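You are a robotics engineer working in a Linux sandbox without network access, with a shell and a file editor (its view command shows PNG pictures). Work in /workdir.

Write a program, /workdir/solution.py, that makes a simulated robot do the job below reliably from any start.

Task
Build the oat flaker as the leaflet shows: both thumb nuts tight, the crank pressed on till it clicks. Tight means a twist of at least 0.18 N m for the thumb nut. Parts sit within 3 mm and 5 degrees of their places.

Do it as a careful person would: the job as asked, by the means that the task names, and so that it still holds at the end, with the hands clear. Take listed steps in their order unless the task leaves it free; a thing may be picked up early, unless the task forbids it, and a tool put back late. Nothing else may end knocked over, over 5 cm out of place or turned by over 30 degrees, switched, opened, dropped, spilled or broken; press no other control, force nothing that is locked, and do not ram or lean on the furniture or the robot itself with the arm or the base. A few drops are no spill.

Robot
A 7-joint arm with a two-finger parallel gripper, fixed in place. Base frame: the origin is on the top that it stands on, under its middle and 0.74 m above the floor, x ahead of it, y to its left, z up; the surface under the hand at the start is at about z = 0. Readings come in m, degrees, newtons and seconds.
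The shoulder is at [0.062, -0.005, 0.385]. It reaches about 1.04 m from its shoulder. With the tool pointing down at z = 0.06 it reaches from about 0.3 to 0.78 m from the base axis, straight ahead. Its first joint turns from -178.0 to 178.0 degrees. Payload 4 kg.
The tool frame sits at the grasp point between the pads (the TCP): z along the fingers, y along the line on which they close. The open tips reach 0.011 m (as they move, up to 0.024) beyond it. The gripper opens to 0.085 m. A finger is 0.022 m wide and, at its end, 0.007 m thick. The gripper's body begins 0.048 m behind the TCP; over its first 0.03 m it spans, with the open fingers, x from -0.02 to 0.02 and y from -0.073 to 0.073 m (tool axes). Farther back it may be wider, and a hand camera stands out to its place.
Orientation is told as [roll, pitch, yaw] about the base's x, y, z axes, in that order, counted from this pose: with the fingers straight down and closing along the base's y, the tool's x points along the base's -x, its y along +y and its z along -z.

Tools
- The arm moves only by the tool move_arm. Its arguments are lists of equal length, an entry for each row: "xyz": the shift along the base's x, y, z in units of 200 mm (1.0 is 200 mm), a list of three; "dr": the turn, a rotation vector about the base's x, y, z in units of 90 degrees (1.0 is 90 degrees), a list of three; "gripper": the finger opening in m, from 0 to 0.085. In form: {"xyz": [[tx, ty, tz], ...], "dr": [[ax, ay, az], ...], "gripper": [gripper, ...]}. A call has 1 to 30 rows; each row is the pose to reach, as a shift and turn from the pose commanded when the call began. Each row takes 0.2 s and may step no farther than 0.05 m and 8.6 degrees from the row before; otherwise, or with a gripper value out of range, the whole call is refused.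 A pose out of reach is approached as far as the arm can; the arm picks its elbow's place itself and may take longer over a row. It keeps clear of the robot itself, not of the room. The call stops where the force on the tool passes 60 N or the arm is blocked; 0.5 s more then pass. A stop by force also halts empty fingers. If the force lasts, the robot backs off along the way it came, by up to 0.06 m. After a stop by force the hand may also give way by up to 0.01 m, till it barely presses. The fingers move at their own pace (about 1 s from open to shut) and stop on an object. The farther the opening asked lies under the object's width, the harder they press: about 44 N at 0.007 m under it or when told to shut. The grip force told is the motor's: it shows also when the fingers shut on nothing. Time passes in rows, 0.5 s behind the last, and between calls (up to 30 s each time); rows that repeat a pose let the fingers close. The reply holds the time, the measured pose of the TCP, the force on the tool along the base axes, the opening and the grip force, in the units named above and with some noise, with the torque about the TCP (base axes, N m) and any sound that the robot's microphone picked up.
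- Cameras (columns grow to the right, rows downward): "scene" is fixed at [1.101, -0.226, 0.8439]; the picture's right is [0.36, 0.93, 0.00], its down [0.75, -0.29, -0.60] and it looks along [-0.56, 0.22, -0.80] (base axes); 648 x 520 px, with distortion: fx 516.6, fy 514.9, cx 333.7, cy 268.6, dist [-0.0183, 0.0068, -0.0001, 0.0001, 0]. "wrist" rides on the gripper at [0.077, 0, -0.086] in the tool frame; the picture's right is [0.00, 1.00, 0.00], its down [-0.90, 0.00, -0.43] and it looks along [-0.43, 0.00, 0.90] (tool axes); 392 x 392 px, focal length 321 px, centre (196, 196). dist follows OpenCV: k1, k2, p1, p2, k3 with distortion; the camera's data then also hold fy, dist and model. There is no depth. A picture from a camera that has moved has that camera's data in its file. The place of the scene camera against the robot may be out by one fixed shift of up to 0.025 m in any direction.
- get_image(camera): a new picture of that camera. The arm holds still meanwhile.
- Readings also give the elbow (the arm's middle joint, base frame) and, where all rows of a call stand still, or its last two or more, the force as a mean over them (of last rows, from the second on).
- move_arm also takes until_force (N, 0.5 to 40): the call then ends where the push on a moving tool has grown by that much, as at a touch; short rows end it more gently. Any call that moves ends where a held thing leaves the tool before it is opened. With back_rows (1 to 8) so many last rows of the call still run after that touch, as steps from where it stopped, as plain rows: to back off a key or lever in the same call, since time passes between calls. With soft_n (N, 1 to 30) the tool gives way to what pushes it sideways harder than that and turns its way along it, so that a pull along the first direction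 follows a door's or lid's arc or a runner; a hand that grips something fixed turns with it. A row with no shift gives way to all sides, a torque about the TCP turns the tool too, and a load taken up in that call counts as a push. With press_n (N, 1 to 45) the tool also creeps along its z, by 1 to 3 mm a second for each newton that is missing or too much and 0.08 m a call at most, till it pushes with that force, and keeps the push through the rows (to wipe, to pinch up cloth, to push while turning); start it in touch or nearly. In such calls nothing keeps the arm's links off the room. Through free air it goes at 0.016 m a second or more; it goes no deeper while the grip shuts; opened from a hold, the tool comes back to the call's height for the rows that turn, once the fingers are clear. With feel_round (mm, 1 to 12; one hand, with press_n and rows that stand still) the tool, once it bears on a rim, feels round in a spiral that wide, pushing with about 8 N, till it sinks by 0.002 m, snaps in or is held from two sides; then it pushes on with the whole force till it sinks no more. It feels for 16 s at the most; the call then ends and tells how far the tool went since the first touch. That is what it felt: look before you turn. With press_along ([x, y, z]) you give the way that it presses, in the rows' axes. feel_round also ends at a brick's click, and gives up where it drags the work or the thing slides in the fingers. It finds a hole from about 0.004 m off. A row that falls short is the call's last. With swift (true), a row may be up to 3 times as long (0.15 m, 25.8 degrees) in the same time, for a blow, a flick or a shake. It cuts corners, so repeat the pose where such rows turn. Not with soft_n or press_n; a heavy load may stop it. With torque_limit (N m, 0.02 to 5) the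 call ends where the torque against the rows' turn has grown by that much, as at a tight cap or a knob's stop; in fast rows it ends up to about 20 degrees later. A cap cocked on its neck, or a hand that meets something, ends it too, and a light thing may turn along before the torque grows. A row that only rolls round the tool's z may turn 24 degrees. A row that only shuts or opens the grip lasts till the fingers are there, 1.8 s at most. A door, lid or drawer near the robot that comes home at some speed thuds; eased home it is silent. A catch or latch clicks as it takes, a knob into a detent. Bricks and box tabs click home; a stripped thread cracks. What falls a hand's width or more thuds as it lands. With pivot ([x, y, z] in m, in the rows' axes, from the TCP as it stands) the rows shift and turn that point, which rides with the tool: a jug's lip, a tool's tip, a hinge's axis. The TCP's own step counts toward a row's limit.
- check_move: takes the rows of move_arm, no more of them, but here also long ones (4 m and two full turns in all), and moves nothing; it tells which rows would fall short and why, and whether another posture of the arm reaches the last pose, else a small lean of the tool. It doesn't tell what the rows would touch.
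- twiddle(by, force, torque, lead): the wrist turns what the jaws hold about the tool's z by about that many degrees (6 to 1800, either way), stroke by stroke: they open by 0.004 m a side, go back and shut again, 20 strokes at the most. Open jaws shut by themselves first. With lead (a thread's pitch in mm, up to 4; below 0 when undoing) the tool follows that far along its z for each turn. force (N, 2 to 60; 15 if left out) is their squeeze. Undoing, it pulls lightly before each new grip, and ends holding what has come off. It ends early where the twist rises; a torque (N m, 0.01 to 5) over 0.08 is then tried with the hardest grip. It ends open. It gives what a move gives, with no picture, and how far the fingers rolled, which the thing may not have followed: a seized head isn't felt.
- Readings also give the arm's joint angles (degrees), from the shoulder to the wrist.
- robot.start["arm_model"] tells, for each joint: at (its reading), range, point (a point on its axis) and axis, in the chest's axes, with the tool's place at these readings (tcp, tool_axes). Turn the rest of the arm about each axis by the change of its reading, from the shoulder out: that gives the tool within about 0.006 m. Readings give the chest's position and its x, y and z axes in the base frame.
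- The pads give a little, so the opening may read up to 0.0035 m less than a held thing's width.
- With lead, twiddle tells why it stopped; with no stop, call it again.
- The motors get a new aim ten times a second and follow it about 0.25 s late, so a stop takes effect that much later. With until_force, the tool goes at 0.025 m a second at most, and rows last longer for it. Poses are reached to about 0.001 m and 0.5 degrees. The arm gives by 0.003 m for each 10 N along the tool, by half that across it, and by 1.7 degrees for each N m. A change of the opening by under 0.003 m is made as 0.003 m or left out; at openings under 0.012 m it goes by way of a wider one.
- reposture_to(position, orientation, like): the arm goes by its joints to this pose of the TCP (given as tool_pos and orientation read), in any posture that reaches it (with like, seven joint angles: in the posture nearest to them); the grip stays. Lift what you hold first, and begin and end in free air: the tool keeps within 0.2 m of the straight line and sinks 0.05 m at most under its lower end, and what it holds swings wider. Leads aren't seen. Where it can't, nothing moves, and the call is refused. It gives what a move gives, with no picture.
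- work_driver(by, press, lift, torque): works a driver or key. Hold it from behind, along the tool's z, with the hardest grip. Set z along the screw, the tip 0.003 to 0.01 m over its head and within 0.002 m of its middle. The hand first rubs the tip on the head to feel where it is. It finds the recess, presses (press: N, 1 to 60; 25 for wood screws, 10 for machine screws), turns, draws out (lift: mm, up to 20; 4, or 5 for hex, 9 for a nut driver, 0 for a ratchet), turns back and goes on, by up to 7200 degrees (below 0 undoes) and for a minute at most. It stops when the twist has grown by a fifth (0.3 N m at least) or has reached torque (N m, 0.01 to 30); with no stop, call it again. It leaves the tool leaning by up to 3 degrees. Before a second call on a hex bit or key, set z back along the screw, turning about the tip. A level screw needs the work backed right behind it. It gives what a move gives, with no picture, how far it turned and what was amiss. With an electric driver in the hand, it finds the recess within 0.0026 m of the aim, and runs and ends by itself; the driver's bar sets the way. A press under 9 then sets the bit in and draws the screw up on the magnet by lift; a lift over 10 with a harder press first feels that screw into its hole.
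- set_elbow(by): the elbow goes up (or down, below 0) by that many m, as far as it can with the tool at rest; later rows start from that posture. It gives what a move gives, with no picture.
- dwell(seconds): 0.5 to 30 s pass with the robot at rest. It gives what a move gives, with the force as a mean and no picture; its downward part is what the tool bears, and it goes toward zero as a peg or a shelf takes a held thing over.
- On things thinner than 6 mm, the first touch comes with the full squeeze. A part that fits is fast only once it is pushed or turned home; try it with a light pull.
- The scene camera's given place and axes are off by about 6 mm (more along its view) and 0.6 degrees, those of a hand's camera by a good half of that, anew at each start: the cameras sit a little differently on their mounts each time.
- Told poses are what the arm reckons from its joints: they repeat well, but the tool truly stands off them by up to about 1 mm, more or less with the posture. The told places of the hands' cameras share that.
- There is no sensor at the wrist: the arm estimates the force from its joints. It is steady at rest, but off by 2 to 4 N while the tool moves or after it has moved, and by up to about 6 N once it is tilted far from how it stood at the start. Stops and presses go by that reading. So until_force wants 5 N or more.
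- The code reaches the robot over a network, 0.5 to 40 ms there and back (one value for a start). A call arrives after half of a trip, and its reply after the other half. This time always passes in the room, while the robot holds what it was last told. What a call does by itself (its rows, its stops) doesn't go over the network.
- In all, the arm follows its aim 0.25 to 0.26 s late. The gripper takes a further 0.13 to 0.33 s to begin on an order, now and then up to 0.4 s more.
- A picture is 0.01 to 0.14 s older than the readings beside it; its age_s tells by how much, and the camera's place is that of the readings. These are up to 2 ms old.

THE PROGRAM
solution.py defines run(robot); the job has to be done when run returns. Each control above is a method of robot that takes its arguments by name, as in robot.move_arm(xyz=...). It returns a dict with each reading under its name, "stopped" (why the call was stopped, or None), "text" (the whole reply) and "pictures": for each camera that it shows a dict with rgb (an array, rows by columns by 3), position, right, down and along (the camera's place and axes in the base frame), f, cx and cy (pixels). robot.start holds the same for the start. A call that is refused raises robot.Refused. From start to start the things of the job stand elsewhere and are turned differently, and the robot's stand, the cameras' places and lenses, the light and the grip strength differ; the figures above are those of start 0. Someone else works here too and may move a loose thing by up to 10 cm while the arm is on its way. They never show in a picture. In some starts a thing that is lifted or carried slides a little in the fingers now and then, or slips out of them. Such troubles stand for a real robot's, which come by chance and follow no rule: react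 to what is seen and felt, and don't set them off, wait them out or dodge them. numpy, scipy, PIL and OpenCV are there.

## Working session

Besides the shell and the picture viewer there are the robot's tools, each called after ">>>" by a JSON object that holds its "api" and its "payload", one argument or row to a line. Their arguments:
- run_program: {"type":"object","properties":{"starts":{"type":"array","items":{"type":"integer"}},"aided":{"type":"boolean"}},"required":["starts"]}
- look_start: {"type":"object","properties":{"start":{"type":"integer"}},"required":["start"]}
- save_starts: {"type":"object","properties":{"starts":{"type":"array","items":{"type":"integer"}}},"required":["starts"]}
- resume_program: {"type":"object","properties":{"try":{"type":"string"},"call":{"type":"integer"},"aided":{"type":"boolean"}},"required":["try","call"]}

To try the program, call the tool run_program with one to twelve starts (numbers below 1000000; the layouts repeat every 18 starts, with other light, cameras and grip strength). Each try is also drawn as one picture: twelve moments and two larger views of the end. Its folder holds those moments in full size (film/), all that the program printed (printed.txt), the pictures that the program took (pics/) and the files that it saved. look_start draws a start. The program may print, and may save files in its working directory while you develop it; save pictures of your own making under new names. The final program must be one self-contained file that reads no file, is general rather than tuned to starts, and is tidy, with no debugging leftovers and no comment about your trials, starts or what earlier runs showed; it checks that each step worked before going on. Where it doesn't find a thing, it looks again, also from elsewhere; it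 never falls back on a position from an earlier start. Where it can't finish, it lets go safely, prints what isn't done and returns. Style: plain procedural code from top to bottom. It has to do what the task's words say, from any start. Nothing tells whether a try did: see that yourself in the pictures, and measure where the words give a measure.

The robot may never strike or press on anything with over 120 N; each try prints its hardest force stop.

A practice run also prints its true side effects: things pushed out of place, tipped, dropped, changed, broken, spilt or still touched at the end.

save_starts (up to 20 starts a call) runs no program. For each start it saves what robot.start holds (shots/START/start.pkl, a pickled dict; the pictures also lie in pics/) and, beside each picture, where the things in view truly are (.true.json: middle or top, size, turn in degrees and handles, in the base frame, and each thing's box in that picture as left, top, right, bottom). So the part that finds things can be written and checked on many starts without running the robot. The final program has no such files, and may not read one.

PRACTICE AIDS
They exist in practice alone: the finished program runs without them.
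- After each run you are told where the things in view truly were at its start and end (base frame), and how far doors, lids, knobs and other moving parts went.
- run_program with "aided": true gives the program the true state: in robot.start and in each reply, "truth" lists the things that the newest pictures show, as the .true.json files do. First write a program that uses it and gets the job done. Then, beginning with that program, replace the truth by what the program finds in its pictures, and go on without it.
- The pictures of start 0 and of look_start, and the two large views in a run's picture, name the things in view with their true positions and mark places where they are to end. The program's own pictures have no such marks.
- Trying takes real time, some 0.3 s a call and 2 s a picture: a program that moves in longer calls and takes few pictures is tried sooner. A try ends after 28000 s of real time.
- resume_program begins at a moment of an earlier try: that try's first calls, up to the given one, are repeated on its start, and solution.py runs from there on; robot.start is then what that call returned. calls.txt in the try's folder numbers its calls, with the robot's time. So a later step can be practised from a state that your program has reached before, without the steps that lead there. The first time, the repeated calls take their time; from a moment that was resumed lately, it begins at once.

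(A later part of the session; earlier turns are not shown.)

```bash
cd /workdir && cat src/40_camera.py src/50_fit.py
```

```text
# ---------------------------------------------------------------- pictures

def camera_pose(picture):
    axes = np.c_[picture["right"], picture["down"], picture["along"]]
    return pose(picture["position"], Rotation.from_matrix(axes).as_matrix())


def view_of(picture):
    rgb = cv2.GaussianBlur(picture["rgb"].astype(np.float32), (0, 0), 0.6)
    return {"told": camera_pose(picture), "rgb": rgb, "f": picture["f"],
            "centre": np.array([picture["cx"], picture["cy"]]) - 0.5, "size": np.array(rgb.shape[1::-1])}


def ramp(value, zero, one):
    return np.clip((value - zero) / (one - zero), 0, 1)


def board_places(view):
    """Where on the board's plane each pixel's ray ends, in the board's own frame."""
    eye = inverse(WORLD["board"]["T"]) @ eye_of(view)
    uv = np.stack(np.meshgrid(*map(np.arange, view["size"])), -1)
    rays = np.dstack([(uv - view["centre"]) / view["f"], np.ones(uv.shape[:2])]) @ eye[:3, :3].T
    return eye[:2, 3] + rays[..., :2] * (eye[2, 3] - BOARD_TOP) / np.maximum(-rays[..., 2:], 0.05)


def board_tones(view, tones):
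    """The board's own colour round each pixel of a view: it tells the light that falls there."""
    grid = np.mgrid[-0.4:0.4:81j, -0.1:0.1:21j, BOARD_TOP:BOARD_TOP:1j].reshape(3, -1).T
    grid = apply(WORLD["board"]["T"], grid)
    uv = pixels(view, grid)
    found = sample(tones, uv[None])[0]
    tint = found[:, :2] - found[:, 1:]
    good = in_picture(view, uv) & ~covered(view, grid, ("board",))
    known = STATE.setdefault("board tones", [])
    usual = np.median(known or (found[good] if good.any() else tones.reshape(-1, 3)), axis=0)
    good &= np.abs(tint - (usual[:2] - usual[1:])).max(1) < 0.13
    if good.sum() < 15:
        return usual
    known.append(np.median(found[good], axis=0))
    good &= found[:, 1] > known[-1][1] - 0.7
    cells = np.pad(np.where(good[:, None], found, np.nan).reshape(81, 21, 3), ((5, 5), (5, 5), (0, 0)), constant_values=np.nan)
    windows = np.lib.stride_tricks.sliding_window_view(cells, (11, 11), (0, 1)).reshape(81, 21, 3, -1)
    local = np.nanmedian(np.concatenate([windows, np.tile(known[-1][:, None], (81, 21, 1, 12))], axis=3), axis=3)
    return sample(local.astype(np.float32), np.clip((board_places(view) + (0.4, 0.1)) / 0.01, 0, (80, 20))[..., ::-1])


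def sort_colours(view):
    """How well each pixel suits each colour, judged against the board's blue; one map below the other."""
    tones = np.log(view["rgb"] + 10)
    red, light, blue = (tones - board_tones(view, tones)).transpose(2, 0, 1)
    orange, yellow, warm = red - light, light - blue, red - blue
    green = ramp(yellow - orange, 0.07, 0.2) * ramp(orange, 0.16, 0.08)
    woody = ramp(orange - 0.1 * yellow, 0.28, 0.34)
    grey = ramp(warm, 0.44, 0.34) * (1 - green)
    glare = ramp(view["rgb"][..., 0], 232, 246) * ramp(warm, 0.27, 0.35)
    ripple = cv2.morphologyEx(np.float32(light), cv2.MORPH_GRADIENT, np.ones((3, 3)))
    fluted = ramp(cv2.medianBlur(cv2.erode(cv2.blur(ripple, (3, 3)), np.ones((5, 5))), 5), 0.035, 0.07)
    maps = {"wood": woody * ramp(orange, 0.85, 0.7),
            "brass": (1 - woody) * ramp(orange, 0.1, 0.2)
            * np.maximum(glare, ramp(warm, 0.33, 0.43) * ramp(light + warm, 0.42, 0.68)),
            "green": green,
            "red": ramp(orange, 0.68, 0.9),
            "white": grey * ramp(warm, 0.1, 0.19) * ramp(light, -0.6, -0.25),
            "steel": grey * ramp(warm + 0.1 * np.clip(light, 0, 0.3) + 0.06 * fluted, 0.035, 0.095) * ramp(light, -0.9, -0.5),
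            "black": ramp(warm, 0.52, 0.38) * (1 - green) * ramp(light - 2 * np.clip(warm, -0.05, 0.1), -0.55, -0.85),
            "board": ramp(warm, 0.16, 0.06) * (1 - green) * ramp(light, -1.2, -0.8)}
    view["colours"] = np.vstack([maps[name] for name in COLOURS]).astype(np.float32)
    view["on board"] = np.float32((np.abs(board_places(view)) < (0.422, 0.114)).all(-1))


def snap():
    """A wrist picture, with where the tool stood for it."""
    view = view_of(STATE["robot"].get_image(camera="wrist")["pictures"]["wrist"])
    view.update(tool=view["told"] @ inverse(STATE["told mount"]), opening=width(), holding=())
    if STATE["held"]:
        view["holding"] = ((MODELS[STATE["held"]["kind"]], view["tool"] @ STATE["held"]["grip"]),)
    sort_colours(view)
    return view


def eye_of(view):
    return view["tool"] @ STATE["mount"] if "tool" in view else view["told"]


def project(view, points):
    """Pixels of points that are given in the camera's frame."""
    return points[..., :2] / np.maximum(points[..., 2:], 1e-3) * view["f"] + view["centre"]


def pixels(view, points):
    return project(view, apply(inverse(eye_of(view)), points))


def sample(image, uv, method=cv2.INTER_LINEAR):
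    uv = np.clip(uv, -1e4, 1e4).astype(np.float32)
    return cv2.remap(image, uv[..., 0], uv[..., 1], method)


def in_picture(view, uv, border=3):
    return ((uv > border) & (uv < view["size"] - 1 - border)).all(-1)


def board_in_scene(view):
    """The board's rough pose: the rectangle that is bluest against its surroundings, seen from above."""
    cell = 0.005
    xs = np.arange(-1.1, 1.1, cell)
    grid = np.stack(list(np.meshgrid(xs, xs)) + [np.full((len(xs), len(xs)), BOARD_TOP)], -1)
    uv = pixels(view, grid)
    rgb = sample(view["rgb"], uv) + 8
    seen = in_picture(view, uv).astype(np.float32)
    blue = np.clip(np.log(rgb[..., 2] / rgb[..., 0]), -0.5, 0.25) * seen
    best = (-np.inf, None)
    for yaw in range(0, 180, 2):
        warp = cv2.getRotationMatrix2D((len(xs) / 2, len(xs) / 2), yaw, 1)
        sums = [[cv2.boxFilter(cv2.warpAffine(a, warp, a.shape), -1, size, normalize=False, borderType=cv2.BORDER_CONSTANT)
                 for size in ((173, 49), (187, 63))] for a in (blue, seen)]
        (inner, outer), (inner_seen, outer_seen) = sums
        score = (inner / (inner_seen + 800) - (outer - inner) / (outer_seen - inner_seen + 300)) * np.sqrt(inner_seen + 1)
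        row, column = np.unravel_index(score.argmax(), score.shape)
        if score[row, column] > best[0]:
            at = cv2.invertAffineTransform(warp) @ (column, row, 1) * cell + xs[0]
            best = (score[row, column], pose((*at, 0), spin(Z, yaw)))
    return best[1]


def hidden(points, eye, skip=()):
    """Which of the points the known things hide from an eye."""
    result = np.zeros(len(points), bool)
    for name, thing in WORLD.items():
        if name not in skip and thing["kind"] not in ("table", "rest", "cradle", "unknown"):
            back = inverse(thing["T"])
            swell = -0.7 * MM if thing["kind"] == "board" else 0.4 * MM
            result |= blocked(MODELS[thing["kind"]], apply(back, points), apply(back, eye), swell)
    return result


def viewpoints(target, reach, slant, apart=(), skip=(), size=0.02):
    """Tool poses from which the camera sees a target at a distance and slant, the handiest first.

    Directions within 35 degrees of those in `apart` count as less good."""
    leans = [np.eye(3)] + [spin(heading(a), tilt) for tilt in (15, 28, 42) for a in range(0, 360, 45)]
    turns = np.array([lean @ spin(Z, yaw) @ TOOL_DOWN for lean in leans for yaw in range(0, 360, 20)])
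    ray = STATE["mount"][:3, :3] @ unit([0, -0.1, 1])
    tools = np.tile(np.eye(4), (len(turns), 1, 1))
    tools[:, :3, :3] = turns
    tools[:, :3, 3] = target - turns @ (STATE["mount"][:3, 3] + reach * ray)
    rays = turns @ ray
    q, ok = postures(tools)
    cost = (np.abs(np.degrees(np.arccos(-rays[:, 2])) - slant) / 15) ** 2 + 0.7 * np.abs(q - joints()).max(1)
    for other in apart:
        cost += 4 * np.maximum(0, 1 - np.degrees(np.arccos(np.clip(rays @ unit(other), -1, 1))) / 35)
    spots = target + size * np.array([ORIGIN, X, -X, Y, -Y])
    found = []
    for i in np.flatnonzero(ok)[np.argsort(cost[ok])]:
        if len(found) >= 3 and cost[i] > sorted(c for c, _ in found)[2]:
            break
        if clearance(carried(tools[i], width()), limit=0.02) > 0.015 and links_clear(q[i]):
            found.append((cost[i] + 8 * hidden(spots, apply(tools[i], STATE["mount"][:3, 3]), skip).mean(), i))
    return [tools[i] for _, i in sorted(found)[:3]]


def look(target, reach, slant, earlier=(), skip=(), size=0.02):
    """A picture of a target, from another side than the earlier views. None if no place serves."""
    apart = [target - eye_of(view)[:3, 3] for view in earlier]
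    for scale in (1, 1.25, 1.6):
        for T in viewpoints(target, reach * scale, slant, apart, skip, size):
            if travel(T):
                return snap()
    return None


# ---------------------------------------------------------------- fitting outlines

EDGE_LOSS = 0.1  # pixels by which blur draws a contour in


def covered(view, points, skip=()):
    """Which points are out of sight behind the known things, the fingers or what they hold."""
    eye = eye_of(view)[:3, 3]
    result = hidden(points, eye, skip)
    for shape, T in ((hand_shape(view["opening"])["model"], view["tool"]),) + view["holding"]:
        if id(shape) not in skip:
            result |= blocked(shape, apply(inverse(T), points), apply(inverse(T), eye), 1.2 * MM)
    return result


def outline(shape, T, view, skip):
    """The indices of a model's edge samples that a view shows, and which lie on its contour."""
    eye = apply(inverse(T), eye_of(view)[:3, 3])
    first, second = [((eye - shape["point"]) * shape[side]).sum(1) > 0 for side in ("first", "second")]
    index = np.flatnonzero(np.where(shape["crease"], first | second, first != second))
    index = index[in_picture(view, pixels(view, apply(T, shape["point"][index])), 5)]
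    index = index[~blocked(shape, shape["point"][index], eye, -0.3 * MM)]
    index = index[~covered(view, apply(T, shape["point"][index]), skip)]
    return index, ((first != second) | shape["rim"])[index]


def edge_offsets(shape, T, view, seen, reach):
    """How far (pixels) the picture's edges lie off a model's, with weights and derivatives.

    The derivatives are by the thing's pose and by the camera's mount."""
    index, contour = seen
    eye = eye_of(view)
    points = apply(inverse(eye) @ T, shape["point"][index])
    uv = project(view, points)
    if reach > 2:
        reach = round(reach * np.clip(0.33 / points[:, 2].mean(), 1, 2))
    along = project(view, apply(inverse(eye) @ T, shape["point"][index] + MM * shape["tangent"][index])) - uv
    length = np.linalg.norm(along, axis=1) * points[:, 2] / (view["f"] * MM)
    along = unit(along)
    across = np.c_[-along[:, 1], along[:, 0]]
    outward = shape["point"][index] + MM * (shape["first"][index] + shape["second"][index])
    across[((project(view, apply(inverse(eye) @ T, outward)) - uv) * across).sum(1) < 0] *= -1
    steps = np.arange(-2 * reach - 1, 2 * reach + 1.1, 0.5)
    rows = uv[:, None] + steps[:, None] * across[:, None]
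    profile = sum(sample(view["rgb"], rows + k * along[:, None], cv2.INTER_CUBIC) for k in (-1, 0, 1)).clip(0) / 3 + 10
    usual = profile.mean(1, keepdims=True)
    profile = 16 * np.sqrt(profile) if reach > 1.5 else 5.7 * np.sqrt(usual) * (profile / usual) ** 1.4
    slope = np.linalg.norm(profile[:, 2:] - profile[:, :-2], axis=2)
    left, middle, right = slope[:, :-2], slope[:, 1:-1], slope[:, 2:]
    peaks = (middle > left) * (middle >= right) * middle * np.exp(-0.5 * (steps[2:-2] / reach) ** 2)
    suits = np.ones_like(peaks)
    if reach > 1.5:
        rows = np.clip(rows[:, 2:-2], 3, view["size"] - 4) + shape["colour"][index, None, None] * (0, view["size"][1])
        inner, outer = [sample(view["colours"], rows + side * across[:, None]) for side in (-2.5, 2.5)]
        suits = 0.1 + np.clip(inner - outer, 0, 0.9) * (contour & ~shape["rim"][index])[:, None]
    best = np.arange(len(index)), (peaks * suits).argmax(1)
    bend = np.minimum(left[best] - 2 * middle[best] + right[best], -1e-6)
    offset = steps[2:-2][best[1]] + np.clip(0.25 * (left[best] - right[best]) / bend, -0.5, 0.5)
    offset += EDGE_LOSS * (contour & ~shape["rim"][index])
    worth = np.where(contour, 1, 0.3) * np.minimum(length, 1)
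    strength = (peaks[best] > 0) * middle[best] ** 2 / (middle[best] ** 2 + 10 ** 2)
    weight = worth * strength * suits[best] / (1 + (offset / (0.6 * reach)) ** 2) ** 2
    local = np.c_[across, -(across * points[:, :2]).sum(1) / points[:, 2]] * view["f"] / points[:, 2:]
    world = local @ eye[:3, :3].T
    return {"offset": offset, "weight": weight, "total": worth.sum(),
            "met": worth @ (ramp(np.abs(offset), 1.5, 0.6) * ramp(middle[best], 2, 7) * (peaks[best] > 0)),
            "by pose": np.c_[np.cross(shape["point"][index] @ T[:3, :3].T, world), world],
            "by mount": -np.c_[np.cross(points, local), local]}


def trust(turns, shifts, axes=np.eye(3), lever=ORIGIN):
    """The weight of a guess that is good to so many degrees about, and mm along, the given axes.

    The shifts are those of the point at `lever` from the thing's origin."""
    spread = np.r_[np.radians(np.broadcast_to(turns, 3)), np.broadcast_to(shifts, 3) * MM]
    both = np.kron(np.eye(2), axes)
    both[:3, 3:] = np.cross(np.eye(3), lever) @ axes
    return both @ np.diag(spread ** -2.0) @ both.T


def adjust(things, views, reaches, calibrate=False):
    """Moves things (kind, T, prior, skip), and the camera's mount if asked, until the edges agree.

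    Each view may stand a little off its told place. Notes the share of each contour that was met."""
    slack = np.zeros((len(views), 3))
    guesses = [thing["T"] for thing in things]
    first = 6 + slack.size
    for count, reach in enumerate(reaches):
        H = np.diag(np.r_[np.zeros(6), np.full(slack.size, (0.6 * MM) ** -2), np.zeros(6 * len(things))])
        H[:6, :6] = trust(1, 5) if calibrate else trust(1e-5, 1e-5)
        b = -H.diagonal() * np.r_[np.zeros(6), slack.ravel(), np.zeros(6 * len(things))]
        for k, thing in enumerate(things):
            shape, own = MODELS[thing["kind"]], slice(first + 6 * k, first + 6 * k + 6)
            H[own, own], b[own] = thing["prior"], thing["prior"] @ difference(guesses[k], thing["T"])
            if count % 3 == 0:
                thing["seen"] = [outline(shape, thing["T"], view, thing["skip"]) for view in views]
            met = total = 0
            for j, (view, seen) in enumerate(zip(views, thing["seen"])):
                if len(seen[0]):
                    e = edge_offsets(shape, shifted(thing["T"], slack[j]), view, seen, reach)
                    J = np.c_[e["by mount"], e["by pose"][:, 3:], e["by pose"]]
                    columns = np.r_[0:6, 6 + 3 * j:9 + 3 * j, own]
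                    H[np.ix_(columns, columns)] += (J.T * e["weight"]) @ J
                    b[columns] += (J.T * e["weight"]) @ e["offset"]
                    met, total = met + e["met"], total + e["total"]
            thing["met"] = met / (total + 3)
        step = np.linalg.solve(H, b)
        slack += step[6:first].reshape(-1, 3)
        if calibrate:
            STATE["mount"] = STATE["mount"] @ nudged(pose(), step[:6])
        for thing, own in zip(things, step[first:].reshape(-1, 6)):
            thing["T"] = nudged(thing["T"], own)


def colouring(kind, T, views, skip):
    """How far the faces of a model that the views show have its main colour, from 0 to 1."""
    shape = MODELS[kind]
    main = shape["patches"][2] == COLOURS.index(MAIN_COLOUR.get(kind, "board" if kind == "board" else "white"))
    points, areas, colours = [rows[main] for rows in shape["patches"]]
    good = total = 0
    for view in views:
        eye = apply(inverse(T), eye_of(view)[:3, 3])
        uv = pixels(view, apply(T, points))
        size = (unit(eye - points) * unit(areas)).sum(1).clip(0) * in_picture(view, uv)
        size *= ~blocked(shape, points, eye, -0.3 * MM) & ~covered(view, apply(T, points), skip)
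        good += size @ sample(view["colours"], (uv + colours[:, None] * (0, view["size"][1]))[None])[0]
        total += size.sum()
    return good / (total + 1)


def fit(kind, T, views, skip=(), prior=trust(10, 10), reaches=(6, 4, 3, 2, 2, 1.5, 1.5, 1, 1)):
    """Fits a model to the views: its pose, and how well edges and colours agree, from 0 to 1."""
    thing = {"kind": kind, "T": T, "prior": prior, "skip": skip}
    adjust([thing], views, reaches)
    return thing["T"], thing["met"] * min(1, 0.2 + 2 * colouring(kind, thing["T"], views, skip))


def calibrate(views, names):
    """Finds how the camera truly sits on the hand, together with the poses of the named things."""
    things = [dict(WORLD[name], prior=LEVEL if name == "board" else trust(5, 8), skip=(name,)) for name in names]
    adjust(things, views, (8, 6, 5, 4, 3, 2, 2, 1.5, 1.5, 1.5, 1, 1, 1), calibrate=True)
    for name, thing in zip(names, things):
        WORLD[name]["T"] = thing["T"]
```

```bash
cd /workdir && cat src/60_search.py
```

```text
# ---------------------------------------------------------------- finding things

# The directions of a part that may point down when it lies at rest; the usual one comes first.
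UNDERSIDES = {"frame": [-Z], "scoop": [-Z, X, -X, Z], "bearing": [-Z, X, Z, Y], "keeper": [-Z, X, Y],
              "idle roller": [-Z], "drive roller": [-Z], "bridge": [-Z], "nut": [-Z, X, Z],
              "hopper": [-Z, unit([1, 0, -0.45]), Z], "lid": [-Z, unit([0.7, 0, 0.7])], "crank": [-Y, Y]}
MAIN_COLOUR = {"frame": "wood", "hopper": "green", "scoop": "green", "crank": "red", "drive roller": "brass",
               "bridge": "wood", "lid": "wood", "nut": "brass", "keeper": "black", "bearing": "white",
               "idle roller": "steel"}
RANDOM = np.random.default_rng(0)


def evidence(view, colour, skip):
    """The colour maps from -1 (against) to 1 (for), and 0 where something else is known to be."""
    free = np.zeros(view["size"][::-1], np.uint8)
    free[2:-2, 2:-2] = 1
    known = [(MODELS[thing["kind"]], thing["T"]) for name, thing in WORLD.items()
             if thing["kind"] in MAIN_COLOUR and name not in skip]
    for shape, T in known + [(hand_shape(view["opening"])["model"], view["tool"]), *view["holding"]]:
        for s in shape["solids"] * (id(shape) not in skip):
            corners = apply(inverse(eye_of(view)) @ T, s["corners"])
            if corners[:, 2].max() > 0.02:
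                corners[:, 2] = corners[:, 2].clip(0.02)
                cv2.fillConvexPoly(free, cv2.convexHull(np.round(project(view, corners)).astype(np.int32)), 0)
    maps = view["colours"].reshape(len(COLOURS), *free.shape)
    stands_out = 0.62 * view["on board"] * (1 - maps[COLOURS.index("board")])
    maps = (2 * np.maximum(maps, np.maximum(maps[COLOURS.index(colour)], stands_out)) - 1) * cv2.erode(free, np.ones((3, 3)))
    return cv2.GaussianBlur(maps.reshape(view["colours"].shape), (0, 0), 1)


def silhouette_scores(shape, turns, middles, views, maps):
    """For many poses: how far the evidence is for a model within its silhouette and against it just outside."""
    points, areas, colours = shape["patches"]
    grow = 1 + 0.008 / np.ptp(shape["corners"], axis=0)
    points = np.float32(np.vstack([points - shape["middle"], (points - shape["middle"]) * grow]))
    areas, colours = np.float32(np.vstack([areas, areas * grow.prod() / grow])), np.tile(colours, 2)
    signs, shares = [np.repeat(pair, len(points) // 2) for pair in ((1.7, -0.7), (0.3, 0.7))]
    scores, totals = np.zeros((2, len(turns)))
    for view, image in zip(views, maps):
        back = inverse(eye_of(view))
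        R = np.float32((back[:3, :3] @ turns).transpose(0, 2, 1))
        at = points @ R + np.float32(apply(back, middles))[:, None]
        size = np.maximum(0, -np.einsum("nij,nij->ni", areas @ R, at)) / at[..., 2].clip(0.05)
        uv = np.clip(project(view, at), 0, view["size"] - 1) + colours[:, None] * (0, view["size"][1])
        said = sample(image, uv)
        scores += (size * said) @ signs
        totals += (size * (0.15 + 0.85 * np.abs(said))) @ shares
    return scores / (totals + 1e-9)


def floor_gaps(shape, turns, middles, count=150):
    """For many poses: how far a part is above the board, or above the table where the board isn't."""
    points = np.vstack([p[::1 + len(p) // count] for p in (shape["point"], shape["corners"])]) - shape["middle"]
    points = apply(inverse(WORLD["board"]["T"]), points @ turns.transpose(0, 2, 1) + middles[:, None])
    inside = 0.02 - np.linalg.norm(np.maximum(np.abs(points[..., :2]) - (0.41, 0.1), 0), axis=-1)
    return (points[..., 2] - BOARD_TOP * ramp(inside, 0, 2 * MM)).min(1)


def settled(shape, T):
    """The pose that a part would sink into from this one, by tilting alone."""
    R, middle, step = T[:3, :3], apply(T, shape["middle"]), 5
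    axes = np.array([ORIGIN] + [heading(a) for a in range(0, 360, 15)])
    for _ in range(40):
        turns = Rotation.from_rotvec(axes * step, degrees=True).as_matrix() @ R
        gaps = floor_gaps(shape, turns, np.tile(middle, (len(axes), 1)), 600)
        R, step = turns[gaps.argmax()], step if gaps.max() > gaps[0] + 0.002 * MM else step / 2
        if step < 0.1:
            break
    return pose(middle - gaps.max() * Z - R @ shape["middle"], R)


def search(kind, underside, centre, spread, views, maps, lean, lift, count=200):
    """The pose near a centre whose silhouette suits best, with that side down and leaning about so much.

    The part is kept `lift` above the floor, or at any height if that is None."""
    shape = MODELS[kind]
    level = Rotation.from_matrix(aligning(underside, -Z))
    turns = Rotation.from_rotvec(np.linspace(0, 360, count)[:, None] * Z, degrees=True) * level
    middles, wobble = np.tile(centre, (count, 1)), np.array([lean, lean, 14.0])
    for step in range(12 if lean else 8):
        changed = ((np.arange(count) >= 10) | (step == 0))[:, None]
        turns = Rotation.from_rotvec(RANDOM.normal(size=(count, 3)) * wobble * changed, degrees=True) * turns
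        middles = middles + RANDOM.normal(size=(count, 3)) * spread * changed
        if lift is not None:
            middles[:, 2] += lift - floor_gaps(shape, turns.as_matrix(), middles)
        scores = silhouette_scores(shape, turns.as_matrix(), middles, views, maps)
        best = np.argsort(-scores)[np.arange(count) % 20]
        turns, middles, spread, wobble = turns[best], middles[best], (0.77 if lean else 0.68) * spread, 0.8 * wobble
    R = turns[0].as_matrix()
    return pose(middles[0] - R @ shape["middle"], R), scores[best[0]]


def views_of(point, views):
    """The last few of the views that have the point in them."""
    return [view for view in views if in_picture(view, pixels(view, point), 0)][-5:]


def twins(kind, T):
    """A pose, and those that give nearly the same silhouette."""
    middle = pose(MODELS[kind]["middle"])
    changes = {"frame": [turn(Z, a) for a in (90, 180, 270)], "drive roller": [turn(Z, 180)], "scoop": [turn(Z, 180)],
               "bearing": [middle @ turn(Y, 180) @ inverse(middle)], "nut": [middle @ turn(Y, 180) @ inverse(middle)]}
    return [T] + [T @ change for change in changes.get(kind, ())]


def judge(name, kind, T, views, maps, prior, bonus):
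    """Fits a guess and rates it by its edges and its silhouette; likely ways of lying count more."""
    shape = MODELS[kind]
    T, edges = fit(kind, T, views, (name,), prior)
    turns, middles = T[None, :3, :3], apply(T, shape["middle"])[None]
    quality = max(edges - 0.2, (edges + silhouette_scores(shape, turns, middles, views, maps)[0]) / 2)
    movable = [other for other in WORLD if other == name or other not in ("leaflet", "stand", "frame")]
    quality -= 0.4 * ramp(clearance(apply(T, shape["skin"]), movable, MM), -5 * MM, -10 * MM)
    usual = angle(T[:3, :3] @ UNDERSIDES[kind][0], -Z) < 45 or (kind == "keeper" and T[2, 2] < -0.7)
    sunk = ramp(floor_gaps(shape, turns, middles)[0], -2 * MM, -6 * MM)
    return {"T": T, "quality": quality, "score": quality + bonus + 0.04 * usual - 0.1 * sunk}


NOTHING = {"T": None, "quality": 0, "score": 0}


def recognise(name, centre, views, spread=0.01, anywhere=False):
    """Tries each way that a part may lie near a point, and gives the best."""
    kind, views = KINDS[name], views_of(centre, views)
    if len(views) < 2:
        return NOTHING
    maps = [evidence(view, MAIN_COLOUR[kind], (name,)) for view in views]
    lifts = (8 * MM, 0) if kind == "bridge" else (0,)
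    ways = [(side, 0, lift) for side in UNDERSIDES[kind] for lift in lifts]
    from_edge = np.abs(np.abs(apply(inverse(WORLD["board"]["T"]), centre)[:2]) - (0.43, 0.12)).min()
    if anywhere or kind == "frame" or from_edge < MODELS[kind]["radius"] + 2 * spread:
        ways += [(side, 2 if kind == "frame" else 14, None if anywhere else 0) for side in UNDERSIDES[kind]]
    results = [search(kind, side, centre, spread, views, maps, lean, lift) for side, lean, lift in ways]
    enough = max(0.15, max(score for _, score in results) - 0.2)
    judged = []
    if name in WORLD and np.linalg.norm(middle_of(name) - centre) < 0.015:
        T = WORLD[name]["T"]
        upright = np.abs(T[2, :3]).max() > 0.999 or "roller" in kind
        results.append((T, 1))
        ways.append((Z, 0 if upright else 1, 0))
    for (found, score), (side, lean, _) in zip(results, ways):
        for T in twins(kind, found) if score > enough else ():
            if lean or kind == "frame" or np.abs(side).max() < 1:
                judged.append(judge(name, kind, T, views, maps, trust(8, 6), 0.1 * (kind == "frame")))
            else:
                judged.append(judge(name, kind, T, views, maps, trust((0.2, 0.2, 10), (10, 10, 0.3)), 0.1))
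            if lean and kind != "frame":
                T = settled(MODELS[kind], judged[-1]["T"])
                if gap(T, judged[-1]["T"])[1] < 50:
                    judged.append(judge(name, kind, T, views, maps, trust((0.4, 0.4, 10), (10, 10, 0.4)), 0.08))
    return max(judged + [NOTHING], key=lambda result: result["score"])


def likely_places(name, kind, views, count):
    """Where on and round the board the views agree that a part's colour is."""
    shape, cell = MODELS[kind], 0.004
    us, vs = np.meshgrid(np.arange(-0.62, 0.62, cell), np.arange(-0.3, 0.3, cell))
    grid = apply(WORLD["board"]["T"], np.dstack([us, vs, np.full(us.shape, BOARD_TOP + min(shape["radius"] / 2, 0.05) - 0.006)]))
    votes, voters = np.zeros(us.shape), np.full(us.shape, 0.5)
    for view in views:
        image = np.vsplit(evidence(view, MAIN_COLOUR[kind], (name,)), len(COLOURS))[COLOURS.index(MAIN_COLOUR[kind])]
        vote = sample(image, pixels(view, grid))
        votes, voters = votes + vote.clip(0), voters + np.abs(vote)
    size = {"frame": 0.035, "hopper": 0.015, "scoop": 0.018, "bridge": 0.015, "lid": 0.015}.get(kind, 0.007) / cell
    share = votes / voters
    peaks = cv2.GaussianBlur(share, (0, 0), size) - 0.8 * cv2.GaussianBlur(share, (0, 0), 2.5 * size)
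    for other in ("leaflet", "stand"):
        if other in WORLD:
            peaks[distance(shape_of(other), apply(inverse(WORLD[other]["T"]), grid.reshape(-1, 3))).reshape(us.shape) < 0] = 0
    places = []
    while len(places) < count and peaks.max() > 0.06:
        places.append(grid.reshape(-1, 3)[peaks.argmax()])
        peaks[np.linalg.norm(grid - places[-1], axis=2) < max(0.03, 0.8 * shape["radius"])] = 0
    return places


def find(name, views):
    """Searches the views for a part; notes it if it is there."""
    kind, best = KINDS[name], NOTHING
    for place in likely_places(name, kind, views, 6):
        best = max(best, recognise(name, place, views), key=lambda result: result["score"])
        if best["quality"] > 0.78:
            break
    if best["quality"] > 0.45:
        put(name, kind, best["T"])
    return best["quality"]


LEVEL = trust((0.01, 0.01, 5), (50, 50, 0.01))


def find_board(views):
    guesses = [WORLD["board"]["T"] @ pose(X * along) for along in (-0.03, 0, 0.03)]
    fits = [fit("board", T, views, ("board",), LEVEL, (18, 14, 10, 8, 6, 4, 3, 2, 1.5)) for T in guesses]
    put("board", "board", max(fits, key=lambda found: found[1])[0])
    for view in views:
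        sort_colours(view)


def find_leaflet(views):
    """The leaflet stands along one side of the board: the side where green drawings show."""
    sheet = np.mgrid[-0.2:0.2:60j, 0.19:0.3:20j, 0:0:1j].reshape(3, -1).T
    sheet[:, 2] = 2 * (sheet[:, 1] - 0.19)
    sides = [WORLD["board"]["T"] @ turn(Z, a) for a in (0, 180)]
    green = np.zeros(2)
    for (k, side), view in itertools.product(enumerate(sides), views):
        uv = pixels(view, apply(side, sheet))
        shown = in_picture(view, uv) & ~covered(view, apply(side, sheet))
        green[k] += shown @ sample(view["colours"], (uv + (0, COLOURS.index("green") * view["size"][1]))[None])[0]
    fits = [fit("leaflet", sides[green.argmax()] @ pose((along, out, 0)), views, ("leaflet",), LEVEL, (12, 8, 5, 3, 2, 1.5))
            for along in np.arange(-0.12, 0.13, 0.04) for out in (0.165, 0.195, 0.225)]
    put("leaflet", "leaflet", max(fits, key=lambda found: found[1])[0])
```

```bash
cd /workdir && cat src/70_grips.py
```

```text
# ---------------------------------------------------------------- grips

def cloud(xs, ys, zs):
    """Points a millimetre apart that fill a line or a rectangle."""
    spans = [np.arange(span[0], span[-1] + 0.01) for span in map(np.atleast_1d, (xs, ys, zs))]
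    return np.stack(np.meshgrid(*spans), -1).reshape(-1, 3) * MM


def grips_on(kind, closing, approach, across, contact, spots, depths, pitches, offsets=(0,), cost=0.0):
    """Tool poses, in a part's frame, whose pads cover enough of the contact points (lengths in mm).

    The pads close along one axis; their tips go so deep past a spot, from a direction pitched about that axis."""
    found, shape, tip = [], MODELS[kind], tip_reach(across * MM)
    line_contact = (np.ptp(contact, axis=0) > 0).sum() == 1
    for side, spot, pitch, depth, offset in itertools.product((1, -1), spots, pitches, depths, offsets):
        z = spin(closing, pitch) @ approach
        R = np.c_[np.cross(side * closing, z), side * closing, z]
        G = pose(np.array(spot) * MM + z * (depth * MM - tip) + R[:, 0] * offset * MM, R)
        on_pad = apply(inverse(G), contact)
        on_pad = on_pad[(np.abs(on_pad[:, 0]) < 10.01 * MM) & (on_pad[:, 2] < tip) & (on_pad[:, 2] > tip - 28 * MM)]
        size = len(on_pad) if line_contact else 0.8 * np.sqrt(len(on_pad))
        if size < 5:
            continue
        centre = on_pad.mean(0)
        if distance(hand_shape((across + 3) * MM)["whole"], apply(inverse(G), shape["skin"])).min() > 0.9 * MM:
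            lever = apply(G, centre) - shape["middle"]
            found.append({"G": G, "width": across * MM, "centre": centre, "off middle": np.hypot(*lever[:2]),
                          "cost": cost + 10 / min(size, 14) + 25 * np.linalg.norm(lever) + 30 * abs(centre[0])})
    return found


def grips_of(kind):
    """All ways to hold a kind of part."""
    if "grips" in MODELS[kind]:
        return MODELS[kind]["grips"]
    around, upper = range(0, 360, 15), range(-60, 61, 15)
    if kind in ("bearing", "keeper"):
        high = 21 if kind == "bearing" else 12
        spots = [(0, y, high / 2) for y in (0, 18, 37)]
        top = cloud((-7, 7), (-47, 47), high / 2)
        top = top[(np.abs(np.abs(top[:, 1]) - 15.5 * MM) > 4.5 * MM) | (kind == "keeper")]
        found = (grips_on(kind, X, -Z, 16, cloud(0, (-47, 47), (0.5, high)), spots, (high / 2 - 3, 0.5, -2), around)
                 + grips_on(kind, Z, X, high, top, spots, (5, 1, -2), around))
    elif kind == "scoop":
        found = grips_on(kind, X, -Z, 58, cloud(0, (-38, 38), (2, 35)), [(0, y, 28) for y in (0, 25, -25)],
                         (12, 4), range(-60, 61, 15))
        for y in (-41.6, 41.6):
            found += grips_on(kind, Y, -Z, 2.4, cloud((-24, 24), y, (16, 35.5)), [(0, y, 30)], (0.5, 8, -2),
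                              range(-45, 46, 15), (0, 10, -10))
        for roll in (0, 15, -15, 30, -30):
            found += grips_on(kind, spin(Y, roll) @ X, spin(Y, roll) @ -Z, 15.8, cloud(0, (-59, -53), 20),
                              [(0, -58, 20)], (8,), upper, cost=1)
    elif kind == "bridge":
        found = grips_on(kind, Y, -Z, 48, cloud((-55, 55), 0, (0.5, 7.5)), [(x, 0, 4) for x in (0, 20, 40)],
                         (5, 2, 0), range(-45, 46, 15))
    elif kind == "nut":
        found = grips_on(kind, X, -Z, 25.4, cloud(0, 0, (4.4, 13.5)), [(0, 0, 9)], (5, 2.5, 0.5, -1), range(0, 181, 15),
                         (0, 5, -5, 8.5, -8.5))
    elif kind == "hopper":
        found = grips_on(kind, X, -Z, 58, cloud(0, 0, (43, 65)), [(0, 0, 54)], (8, 2), range(0, 181, 15))
    elif kind == "lid":
        found = (grips_on(kind, X, -Z, 21.6, cloud(0, 0, (19.5, 30.5)), [(0, 0, 25)], (7, 3), range(0, 61, 15), (0, 4, -4))
                 + grips_on(kind, X, -Z, 58.6, cloud(0, 0, (6, 11)), [(0, 0, 8.5)], (4,), range(0, 181, 15), cost=1))
    elif kind == "crank":
        found = []
        for roll in (0, 15, -15, 165, 180, 195):
            found += grips_on(kind, spin(X, roll) @ Z, spin(X, roll) @ Y, 20, cloud((1, 20), 0, 0), [(3, 0, 0), (0, 0, 0)],
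                              (6, 3.5), (-30, -15, -7, 0, 7, 15, 30), (0, 2, -2))
    else:
        face = cloud(0, (-14, 14), (-14, 14))
        found = (grips_on(kind, X, -Z, 64, face[np.linalg.norm(face, axis=1) < 14 * MM], [(0, 0, 10)], (4.5,), (0,),
                          (0, 3.5, -3.5), cost=0.5)
                 + grips_on(kind, Y, -Z, 30, cloud((-31, 31), 0, 0), [(0, 0, 0)], (7,), range(-45, 46, 15)))
    MODELS[kind]["grips"] = {key: np.array([grip[key] for grip in found]) for key in found[0]}
    return MODELS[kind]["grips"]


def symmetries(kind):
    """The turns that leave a part looking as before."""
    if kind in ROUND:
        return [turn(Z, a) for a in range(0, 360, 15)]
    if "roller" in kind:
        return [turn(X, a) @ turn(Z, b) for a in range(0, 360, 5) for b in (0, 180)[:1 + (kind == "idle roller")]]
    same = [turn(Z, a) for a in (0, 180)[:1 + (kind in ("bearing", "keeper", "bridge"))]]
    if kind in ("keeper", "bridge"):
        same += [pose(2 * MODELS[kind]["middle"]) @ turn(Y, 180) @ T for T in same]
    return same


def hand_clearance(tools, opening, skip=(), extra=(), limit=0.01):
    """The least distance between the hand, at any of the tool poses, and the known and extra things."""
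    hand = hand_shape(opening)
    tools = np.reshape(tools, (-1, 4, 4))
    least = clearance(hand["fine"] @ tools[:, :3, :3].transpose(0, 2, 1) + tools[:, None, :3, 3], skip, limit)
    things = [(thing["kind"], thing["T"]) for name, thing in WORLD.items() if name not in skip] + list(extra)
    for (kind, T), tool_pose in itertools.product(things, tools):
        shape, relative = MODELS[kind], inverse(tool_pose) @ T
        if least > 0 and "skin" in shape and distance(hand["whole"], apply(relative, [shape["middle"]]))[0] < shape["radius"]:
            least = min(least, distance(hand["whole"], apply(relative, shape["skin"])).min())
    return least


# ---------------------------------------------------------------- planning how to get a part to its seat

BACK_OFF = 0.05


def stop_at(kind, T, cost=0.0, seat=None, rolls=(0,)):
    """A pose where a part is taken or left, with the tool's pose and a first cost for each grip there.

    A narrow part may be taken with the hand rolled against it: the pads then turn it straight."""
    grips = grips_of(kind)
    tools = (T @ np.array(symmetries(kind)))[:, None] @ grips["G"]
    costs = np.full(tools.shape[:2], cost)
    centres = np.array([pose(centre) for centre in grips["centre"]])
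    tools = np.concatenate([tools @ centres @ turn(X, roll) @ np.linalg.inv(centres) for roll in rolls])
    costs = np.concatenate([costs + np.where(grips["width"] < 0.022, abs(roll) / 4, np.inf if roll else 0) for roll in rolls])
    tilt = np.degrees(np.arccos(np.clip(-tools[..., 2, 2], -1, 1)))
    lowest = (tools[..., 2, 3] + tip_reach(grips["width"]) * tools[..., 2, 2] - 0.011 * np.abs(tools[..., 2, 0])
              - (grips["width"] / 2 + 0.007) * np.abs(tools[..., 2, 1]))
    floor = BOARD_TOP if apply(T, MODELS[kind]["corners"])[:, 2].min() > BOARD_TOP - MM else 0
    costs += (tilt / 40) ** 2 + 1.5 * tools[..., 2, 0].clip(-1, 0) ** 2
    for failed in STATE["failed"]:
        costs += 2.5 * ((np.abs(tools - failed)[..., :3, :] < (0.2, 0.2, 0.2, 0.012)).all((-1, -2)))
    costs[(tilt > 92) | (lowest < floor + MM)] = np.inf
    if seat and kind in ("bearing", "keeper", "bridge"):
        costs += (grips["off middle"] / 0.015) ** 2
    if seat and kind == "nut":
        costs[:, (grips["G"][:, 2, 2] > -0.999) | (np.abs(grips["centre"][:, 0]) > MM)] = np.inf
    open_ = np.isfinite(costs)
    if open_.any():
        q, ok = postures(tools[open_])
        costs[open_] += np.where(ok, 0.12 * (q[:, 4] ** 2 + q[:, 6] ** 2) + 3 * (np.abs(q[:, 3] - 1.45) - 0.75).clip(0) ** 2
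                                 + 2 * q[:, 2] ** 2, np.inf)
    return {"T": T, "tools": tools, "costs": costs, "openings": {}, "seat": seat}


def way_in(T, seat):
    """The tool poses that lead to a tool pose: along the fingers, or along a seat's path."""
    if seat is None:
        return [shifted(T, -BACK_OFF * T[:3, 2]), T]
    return [shifted(T, shift) for shift in seat["path"]] + [T]


def try_out(name, kind, stop, variant, grip):
    """What the tightness of the room costs for one grip at one stop, and how wide to open there."""
    T, across, seat = stop["tools"][variant, grip], grips_of(kind)["width"][grip], stop["seat"]
    if clearance(apply(T, hand_shape(across + 6 * MM)["fine"]), (name,), 2 * MM) < MM:
        return np.inf, None
    ins, outs = way_in(T, seat), way_in(T, None)
    ways = ins, outs, [T, shifted(T, 0.07 * Z)], [outs[0], shifted(outs[0], 0.07 * Z)]
    paths = [np.concatenate([line(a, b, 0.02) for a, b in zip(way, way[1:])]) for way in ways]
    q, ok = postures(ins[0])
    if not ok[0] or not line_reachable(np.concatenate(paths), q[0]):
        return np.inf, None
    others = [other for other in WORLD if other not in FLOOR]
    if hand_clearance(T, across, others) < 1.2 * MM:
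        return np.inf, None
    best = (np.inf, None)
    for play in (3 * MM,) if seat else (7 * MM, 4 * MM):
        opening = min(0.085, max(0.0125, across + 2 * play))
        room = hand_clearance(paths[1], opening, FLOOR + (name,))
        if room < MM or hand_clearance(paths[1], opening, others, [(kind, stop["T"])]) < MM:
            continue
        if seat:
            room = min(room, hand_clearance(paths[0], across, (name,)))
            load = apply(inverse(T) @ stop["T"], MODELS[kind]["skin"])
            if clearance(np.array([apply(at, load) for at in paths[0]]), (name, "frame")) < 2 * MM:
                continue
        if room >= MM:
            best = min(best, (3.5 * max(0, 1 - room / (7 * MM)) ** 2 + 0.6 * (play == 4 * MM), opening))
            if room > 6 * MM:
                break
    return best


def chosen(kind, stop, variant, grip):
    T = stop["tools"][variant, grip]
    return {"tool": T, "part": T @ inverse(grips_of(kind)["G"][grip]), "opening": stop["openings"][variant, grip],
            "seat": stop["seat"]}


def best_stop(name, stops, grip):
    """The cheapest of the stops at which the hand can leave a part that it holds by a given grip."""
    options = sorted((cost, k, variant) for k, stop in enumerate(stops) for variant, cost in enumerate(stop["costs"][:, grip]))
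    for cost, k, variant in options:
        if np.isfinite(cost):
            cost, stops[k]["openings"][variant, grip] = try_out(name, KINDS[name], stops[k], variant, grip)
            if np.isfinite(cost):
                return chosen(KINDS[name], stops[k], variant, grip)
    return None


def cheapest_plan(name, kind, first, between, seats):
    """The first transfer on the cheapest way from a stop to one of the seats, by any of the stops between."""
    stops = [first] + between + seats
    grip_costs = grips_of(kind)["cost"] + 2.5
    table = np.array([stop["costs"].min(0) for stop in stops])
    for _ in range(1500):
        remaining = np.r_[np.full(1 + len(between), np.inf), np.zeros(len(seats))]
        for _ in range(4):
            onward = table[1:] + remaining[1:, None]
            total = table[:1 + len(between)] + grip_costs + onward.min(0)
            remaining[:1 + len(between)] = total.min(1)
        if not np.isfinite(remaining[0]):
            return None
        steps, here = [], 0
        while here <= len(between) and len(steps) < 8:
            grip = total[here].argmin()
            steps += [(here, grip), (1 + onward[:, grip].argmin(), grip)]
            here = steps[-1][0]
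        steps = [(k, stops[k]["costs"][:, grip].argmin(), grip) for k, grip in steps]
        untried = [(k, variant, grip) for k, variant, grip in steps if (variant, grip) not in stops[k]["openings"]]
        if not untried:
            take, leave = [chosen(kind, stops[k], variant, grip) for k, variant, grip in steps[:2]]
            grips, grip = grips_of(kind), steps[0][2]
            hold = {"index": grip, "grip": inverse(grips["G"][grip]), "width": grips["width"][grip],
                    "centre": grips["centre"][grip]}
            return {"take": take, "leave": leave, "hold": hold, "cost": remaining[0], "transfers": len(steps) // 2}
        for k, variant, grip in untried:
            cost, stops[k]["openings"][variant, grip] = try_out(name, kind, stops[k], variant, grip)
            stops[k]["costs"][variant, grip] += cost
            table[k, grip] = stops[k]["costs"][:, grip].min()
    return None


def free_spots(name):
    """Places on the board with room round them and within easy reach, the best first."""
    spots = apply(WORLD["board"]["T"], np.mgrid[-0.38:0.38:39j, -0.07:0.07:8j, BOARD_TOP:BOARD_TOP:1j].reshape(3, -1).T)
    room = np.array([clearance(spot + np.outer((0.005, 0.06), Z), FLOOR + (name,), 0.11) for spot in spots])
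    merit = np.where(room > min(0.04, MODELS[KINDS[name]]["radius"] + 0.012), room, -np.inf)
    merit -= 0.25 * np.abs(np.linalg.norm(spots, axis=1) - 0.52)
    best = []
    while len(best) < 3 and np.isfinite(merit.max()):
        best.append(spots[merit.argmax()])
        merit[np.linalg.norm(spots - best[-1], axis=1) < 0.07] = -np.inf
    return best


def resting_stops(name, spot):
    """The poses in which a part can be left at a spot, to be taken again by another grip."""
    kind, stops = KINDS[name], []
    shape = MODELS[kind]
    for side in UNDERSIDES[kind]:
        upright_round = kind in ROUND and abs(side[2]) == 1
        for yaw in range(0, 360, 360 if upright_round else 30) if np.abs(side).max() == 1 else ():
            R = spin(Z, yaw) @ aligning(side, -Z)
            T = pose(spot - R @ shape["middle"], R)
            T = shifted(T, Z * (BOARD_TOP - apply(T, shape["corners"])[:, 2].min()))
            if clearance(apply(T, shape["skin"]), FLOOR + (name,)) > 8 * MM:
                stops.append(stop_at(kind, T))
    return stops


def plan_for(name):
    """How to take a part and where to leave it next: in one of the seats, or on the board in another pose."""
    kind = KINDS[name]
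    rolls = (0, 8, -8, 15, -15, 22, -22, 30, -30) if kind in ("bearing", "keeper") else (0,)
    first = stop_at(kind, WORLD[name]["T"], rolls=rolls)
    goals = [stop_at(kind, seat["T"], seat["cost"], seat) for seat in seats_for(kind)]
    best = cheapest_plan(name, kind, first, [], goals)
    for spot in free_spots(name) if best is None or best["cost"] > 11 else ():
        plan = cheapest_plan(name, kind, first, resting_stops(name, spot), goals)
        if plan and (best is None or plan["cost"] < best["cost"]):
            best = plan
        if plan:
            break
    return best


# ---------------------------------------------------------------- the seats (mm, in the frame's axes)

def join(name, home, T):
    """Makes a seated part one with the frame's model; T is its pose in the frame's axes."""
    STATE["seated"][name] = {"kind": KINDS[name], "home": home, "T": T}
    WORLD.pop(name, None)
    MODELS["frame"] = joined(MODELS["frame"], MODELS[KINDS[name]], T)


def nominal_seats(kind):
    """Where a kind of part belongs."""
    places = {"scoop": [(0, -6, 15.5)], "bearing": [(-42, 0, 71.2), (42, 0, 71.2)], "idle roller": [(0, 15.5, 87.3)],
              "drive roller": [(0, -15.5, 87.3)], "keeper": [(-42, 0, 92.2), (42, 0, 92.2)], "bridge": [(0, 0, 104.2)],
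              "nut": [(-42, 0, 112.2), (42, 0, 112.2)], "hopper": [(0, 0, 105.2)], "lid": [(0, 0, 165.2)],
              "crank": [(63, -15.5, 87.3)]}
    return [pose(np.array(place) * MM) for place in places[kind]]


def seats_for(kind):
    """The free seats of a kind of part: where it is let go, and the shifts that lead there."""
    frame, seats = WORLD["frame"]["T"], []
    for home in nominal_seats(kind):
        if any(part["kind"] == kind and np.linalg.norm(home[:2, 3] - part["home"][:2, 3]) < 5 * MM for part in STATE["seated"].values()):
            continue
        above = 129 - home[2, 3] / MM
        if kind == "scoop":
            ways = [(pose(), [(0, -out, 125), (0, -out, 20), (0, -out, 1.5), (0, 0, 1.5)], cost)
                    for out, cost in ((60, 0), (40, 1), (20, 2))]
        elif kind == "crank":
            ways = [(pose(out * MM * X) @ turn(X, a), [(34 - out, 0, 0), (21 - out, 0, 0)], 0.6 * out + abs(a) / 30)
                    for a in range(-90, 91, 15) for out in (2, 4.5, 7)]
        elif kind == "nut":
            ways = [(pose(8 * MM * Z), [(0, 0, 30), (0, 0, 9)], 0)]
        elif kind in ("hopper", "lid"):
            ways = [(pose(), [(0, 0, 40), (0, 0, 12)], 0)]
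        elif "roller" in kind:
            ways = [(pose(high * MM * Z), [(0, 0, 70), (0, 0, 22)], 0.15 * high) for high in (0, 2.5)]
        else:
            ways = [(pose(high * MM * Z), [(0, 0, above + 20 - high), (0, 0, above - high)], 0.15 * high)
                    for high in ((0, 3, 5.5) if kind == "keeper" else (0,))]
        for change, path, cost in ways:
            seats.append({"home": home, "T": frame @ home @ change, "cost": cost, "shifts": np.array(path) * MM,
                          "path": np.array(path) * MM @ frame[:3, :3].T})
    return seats
```

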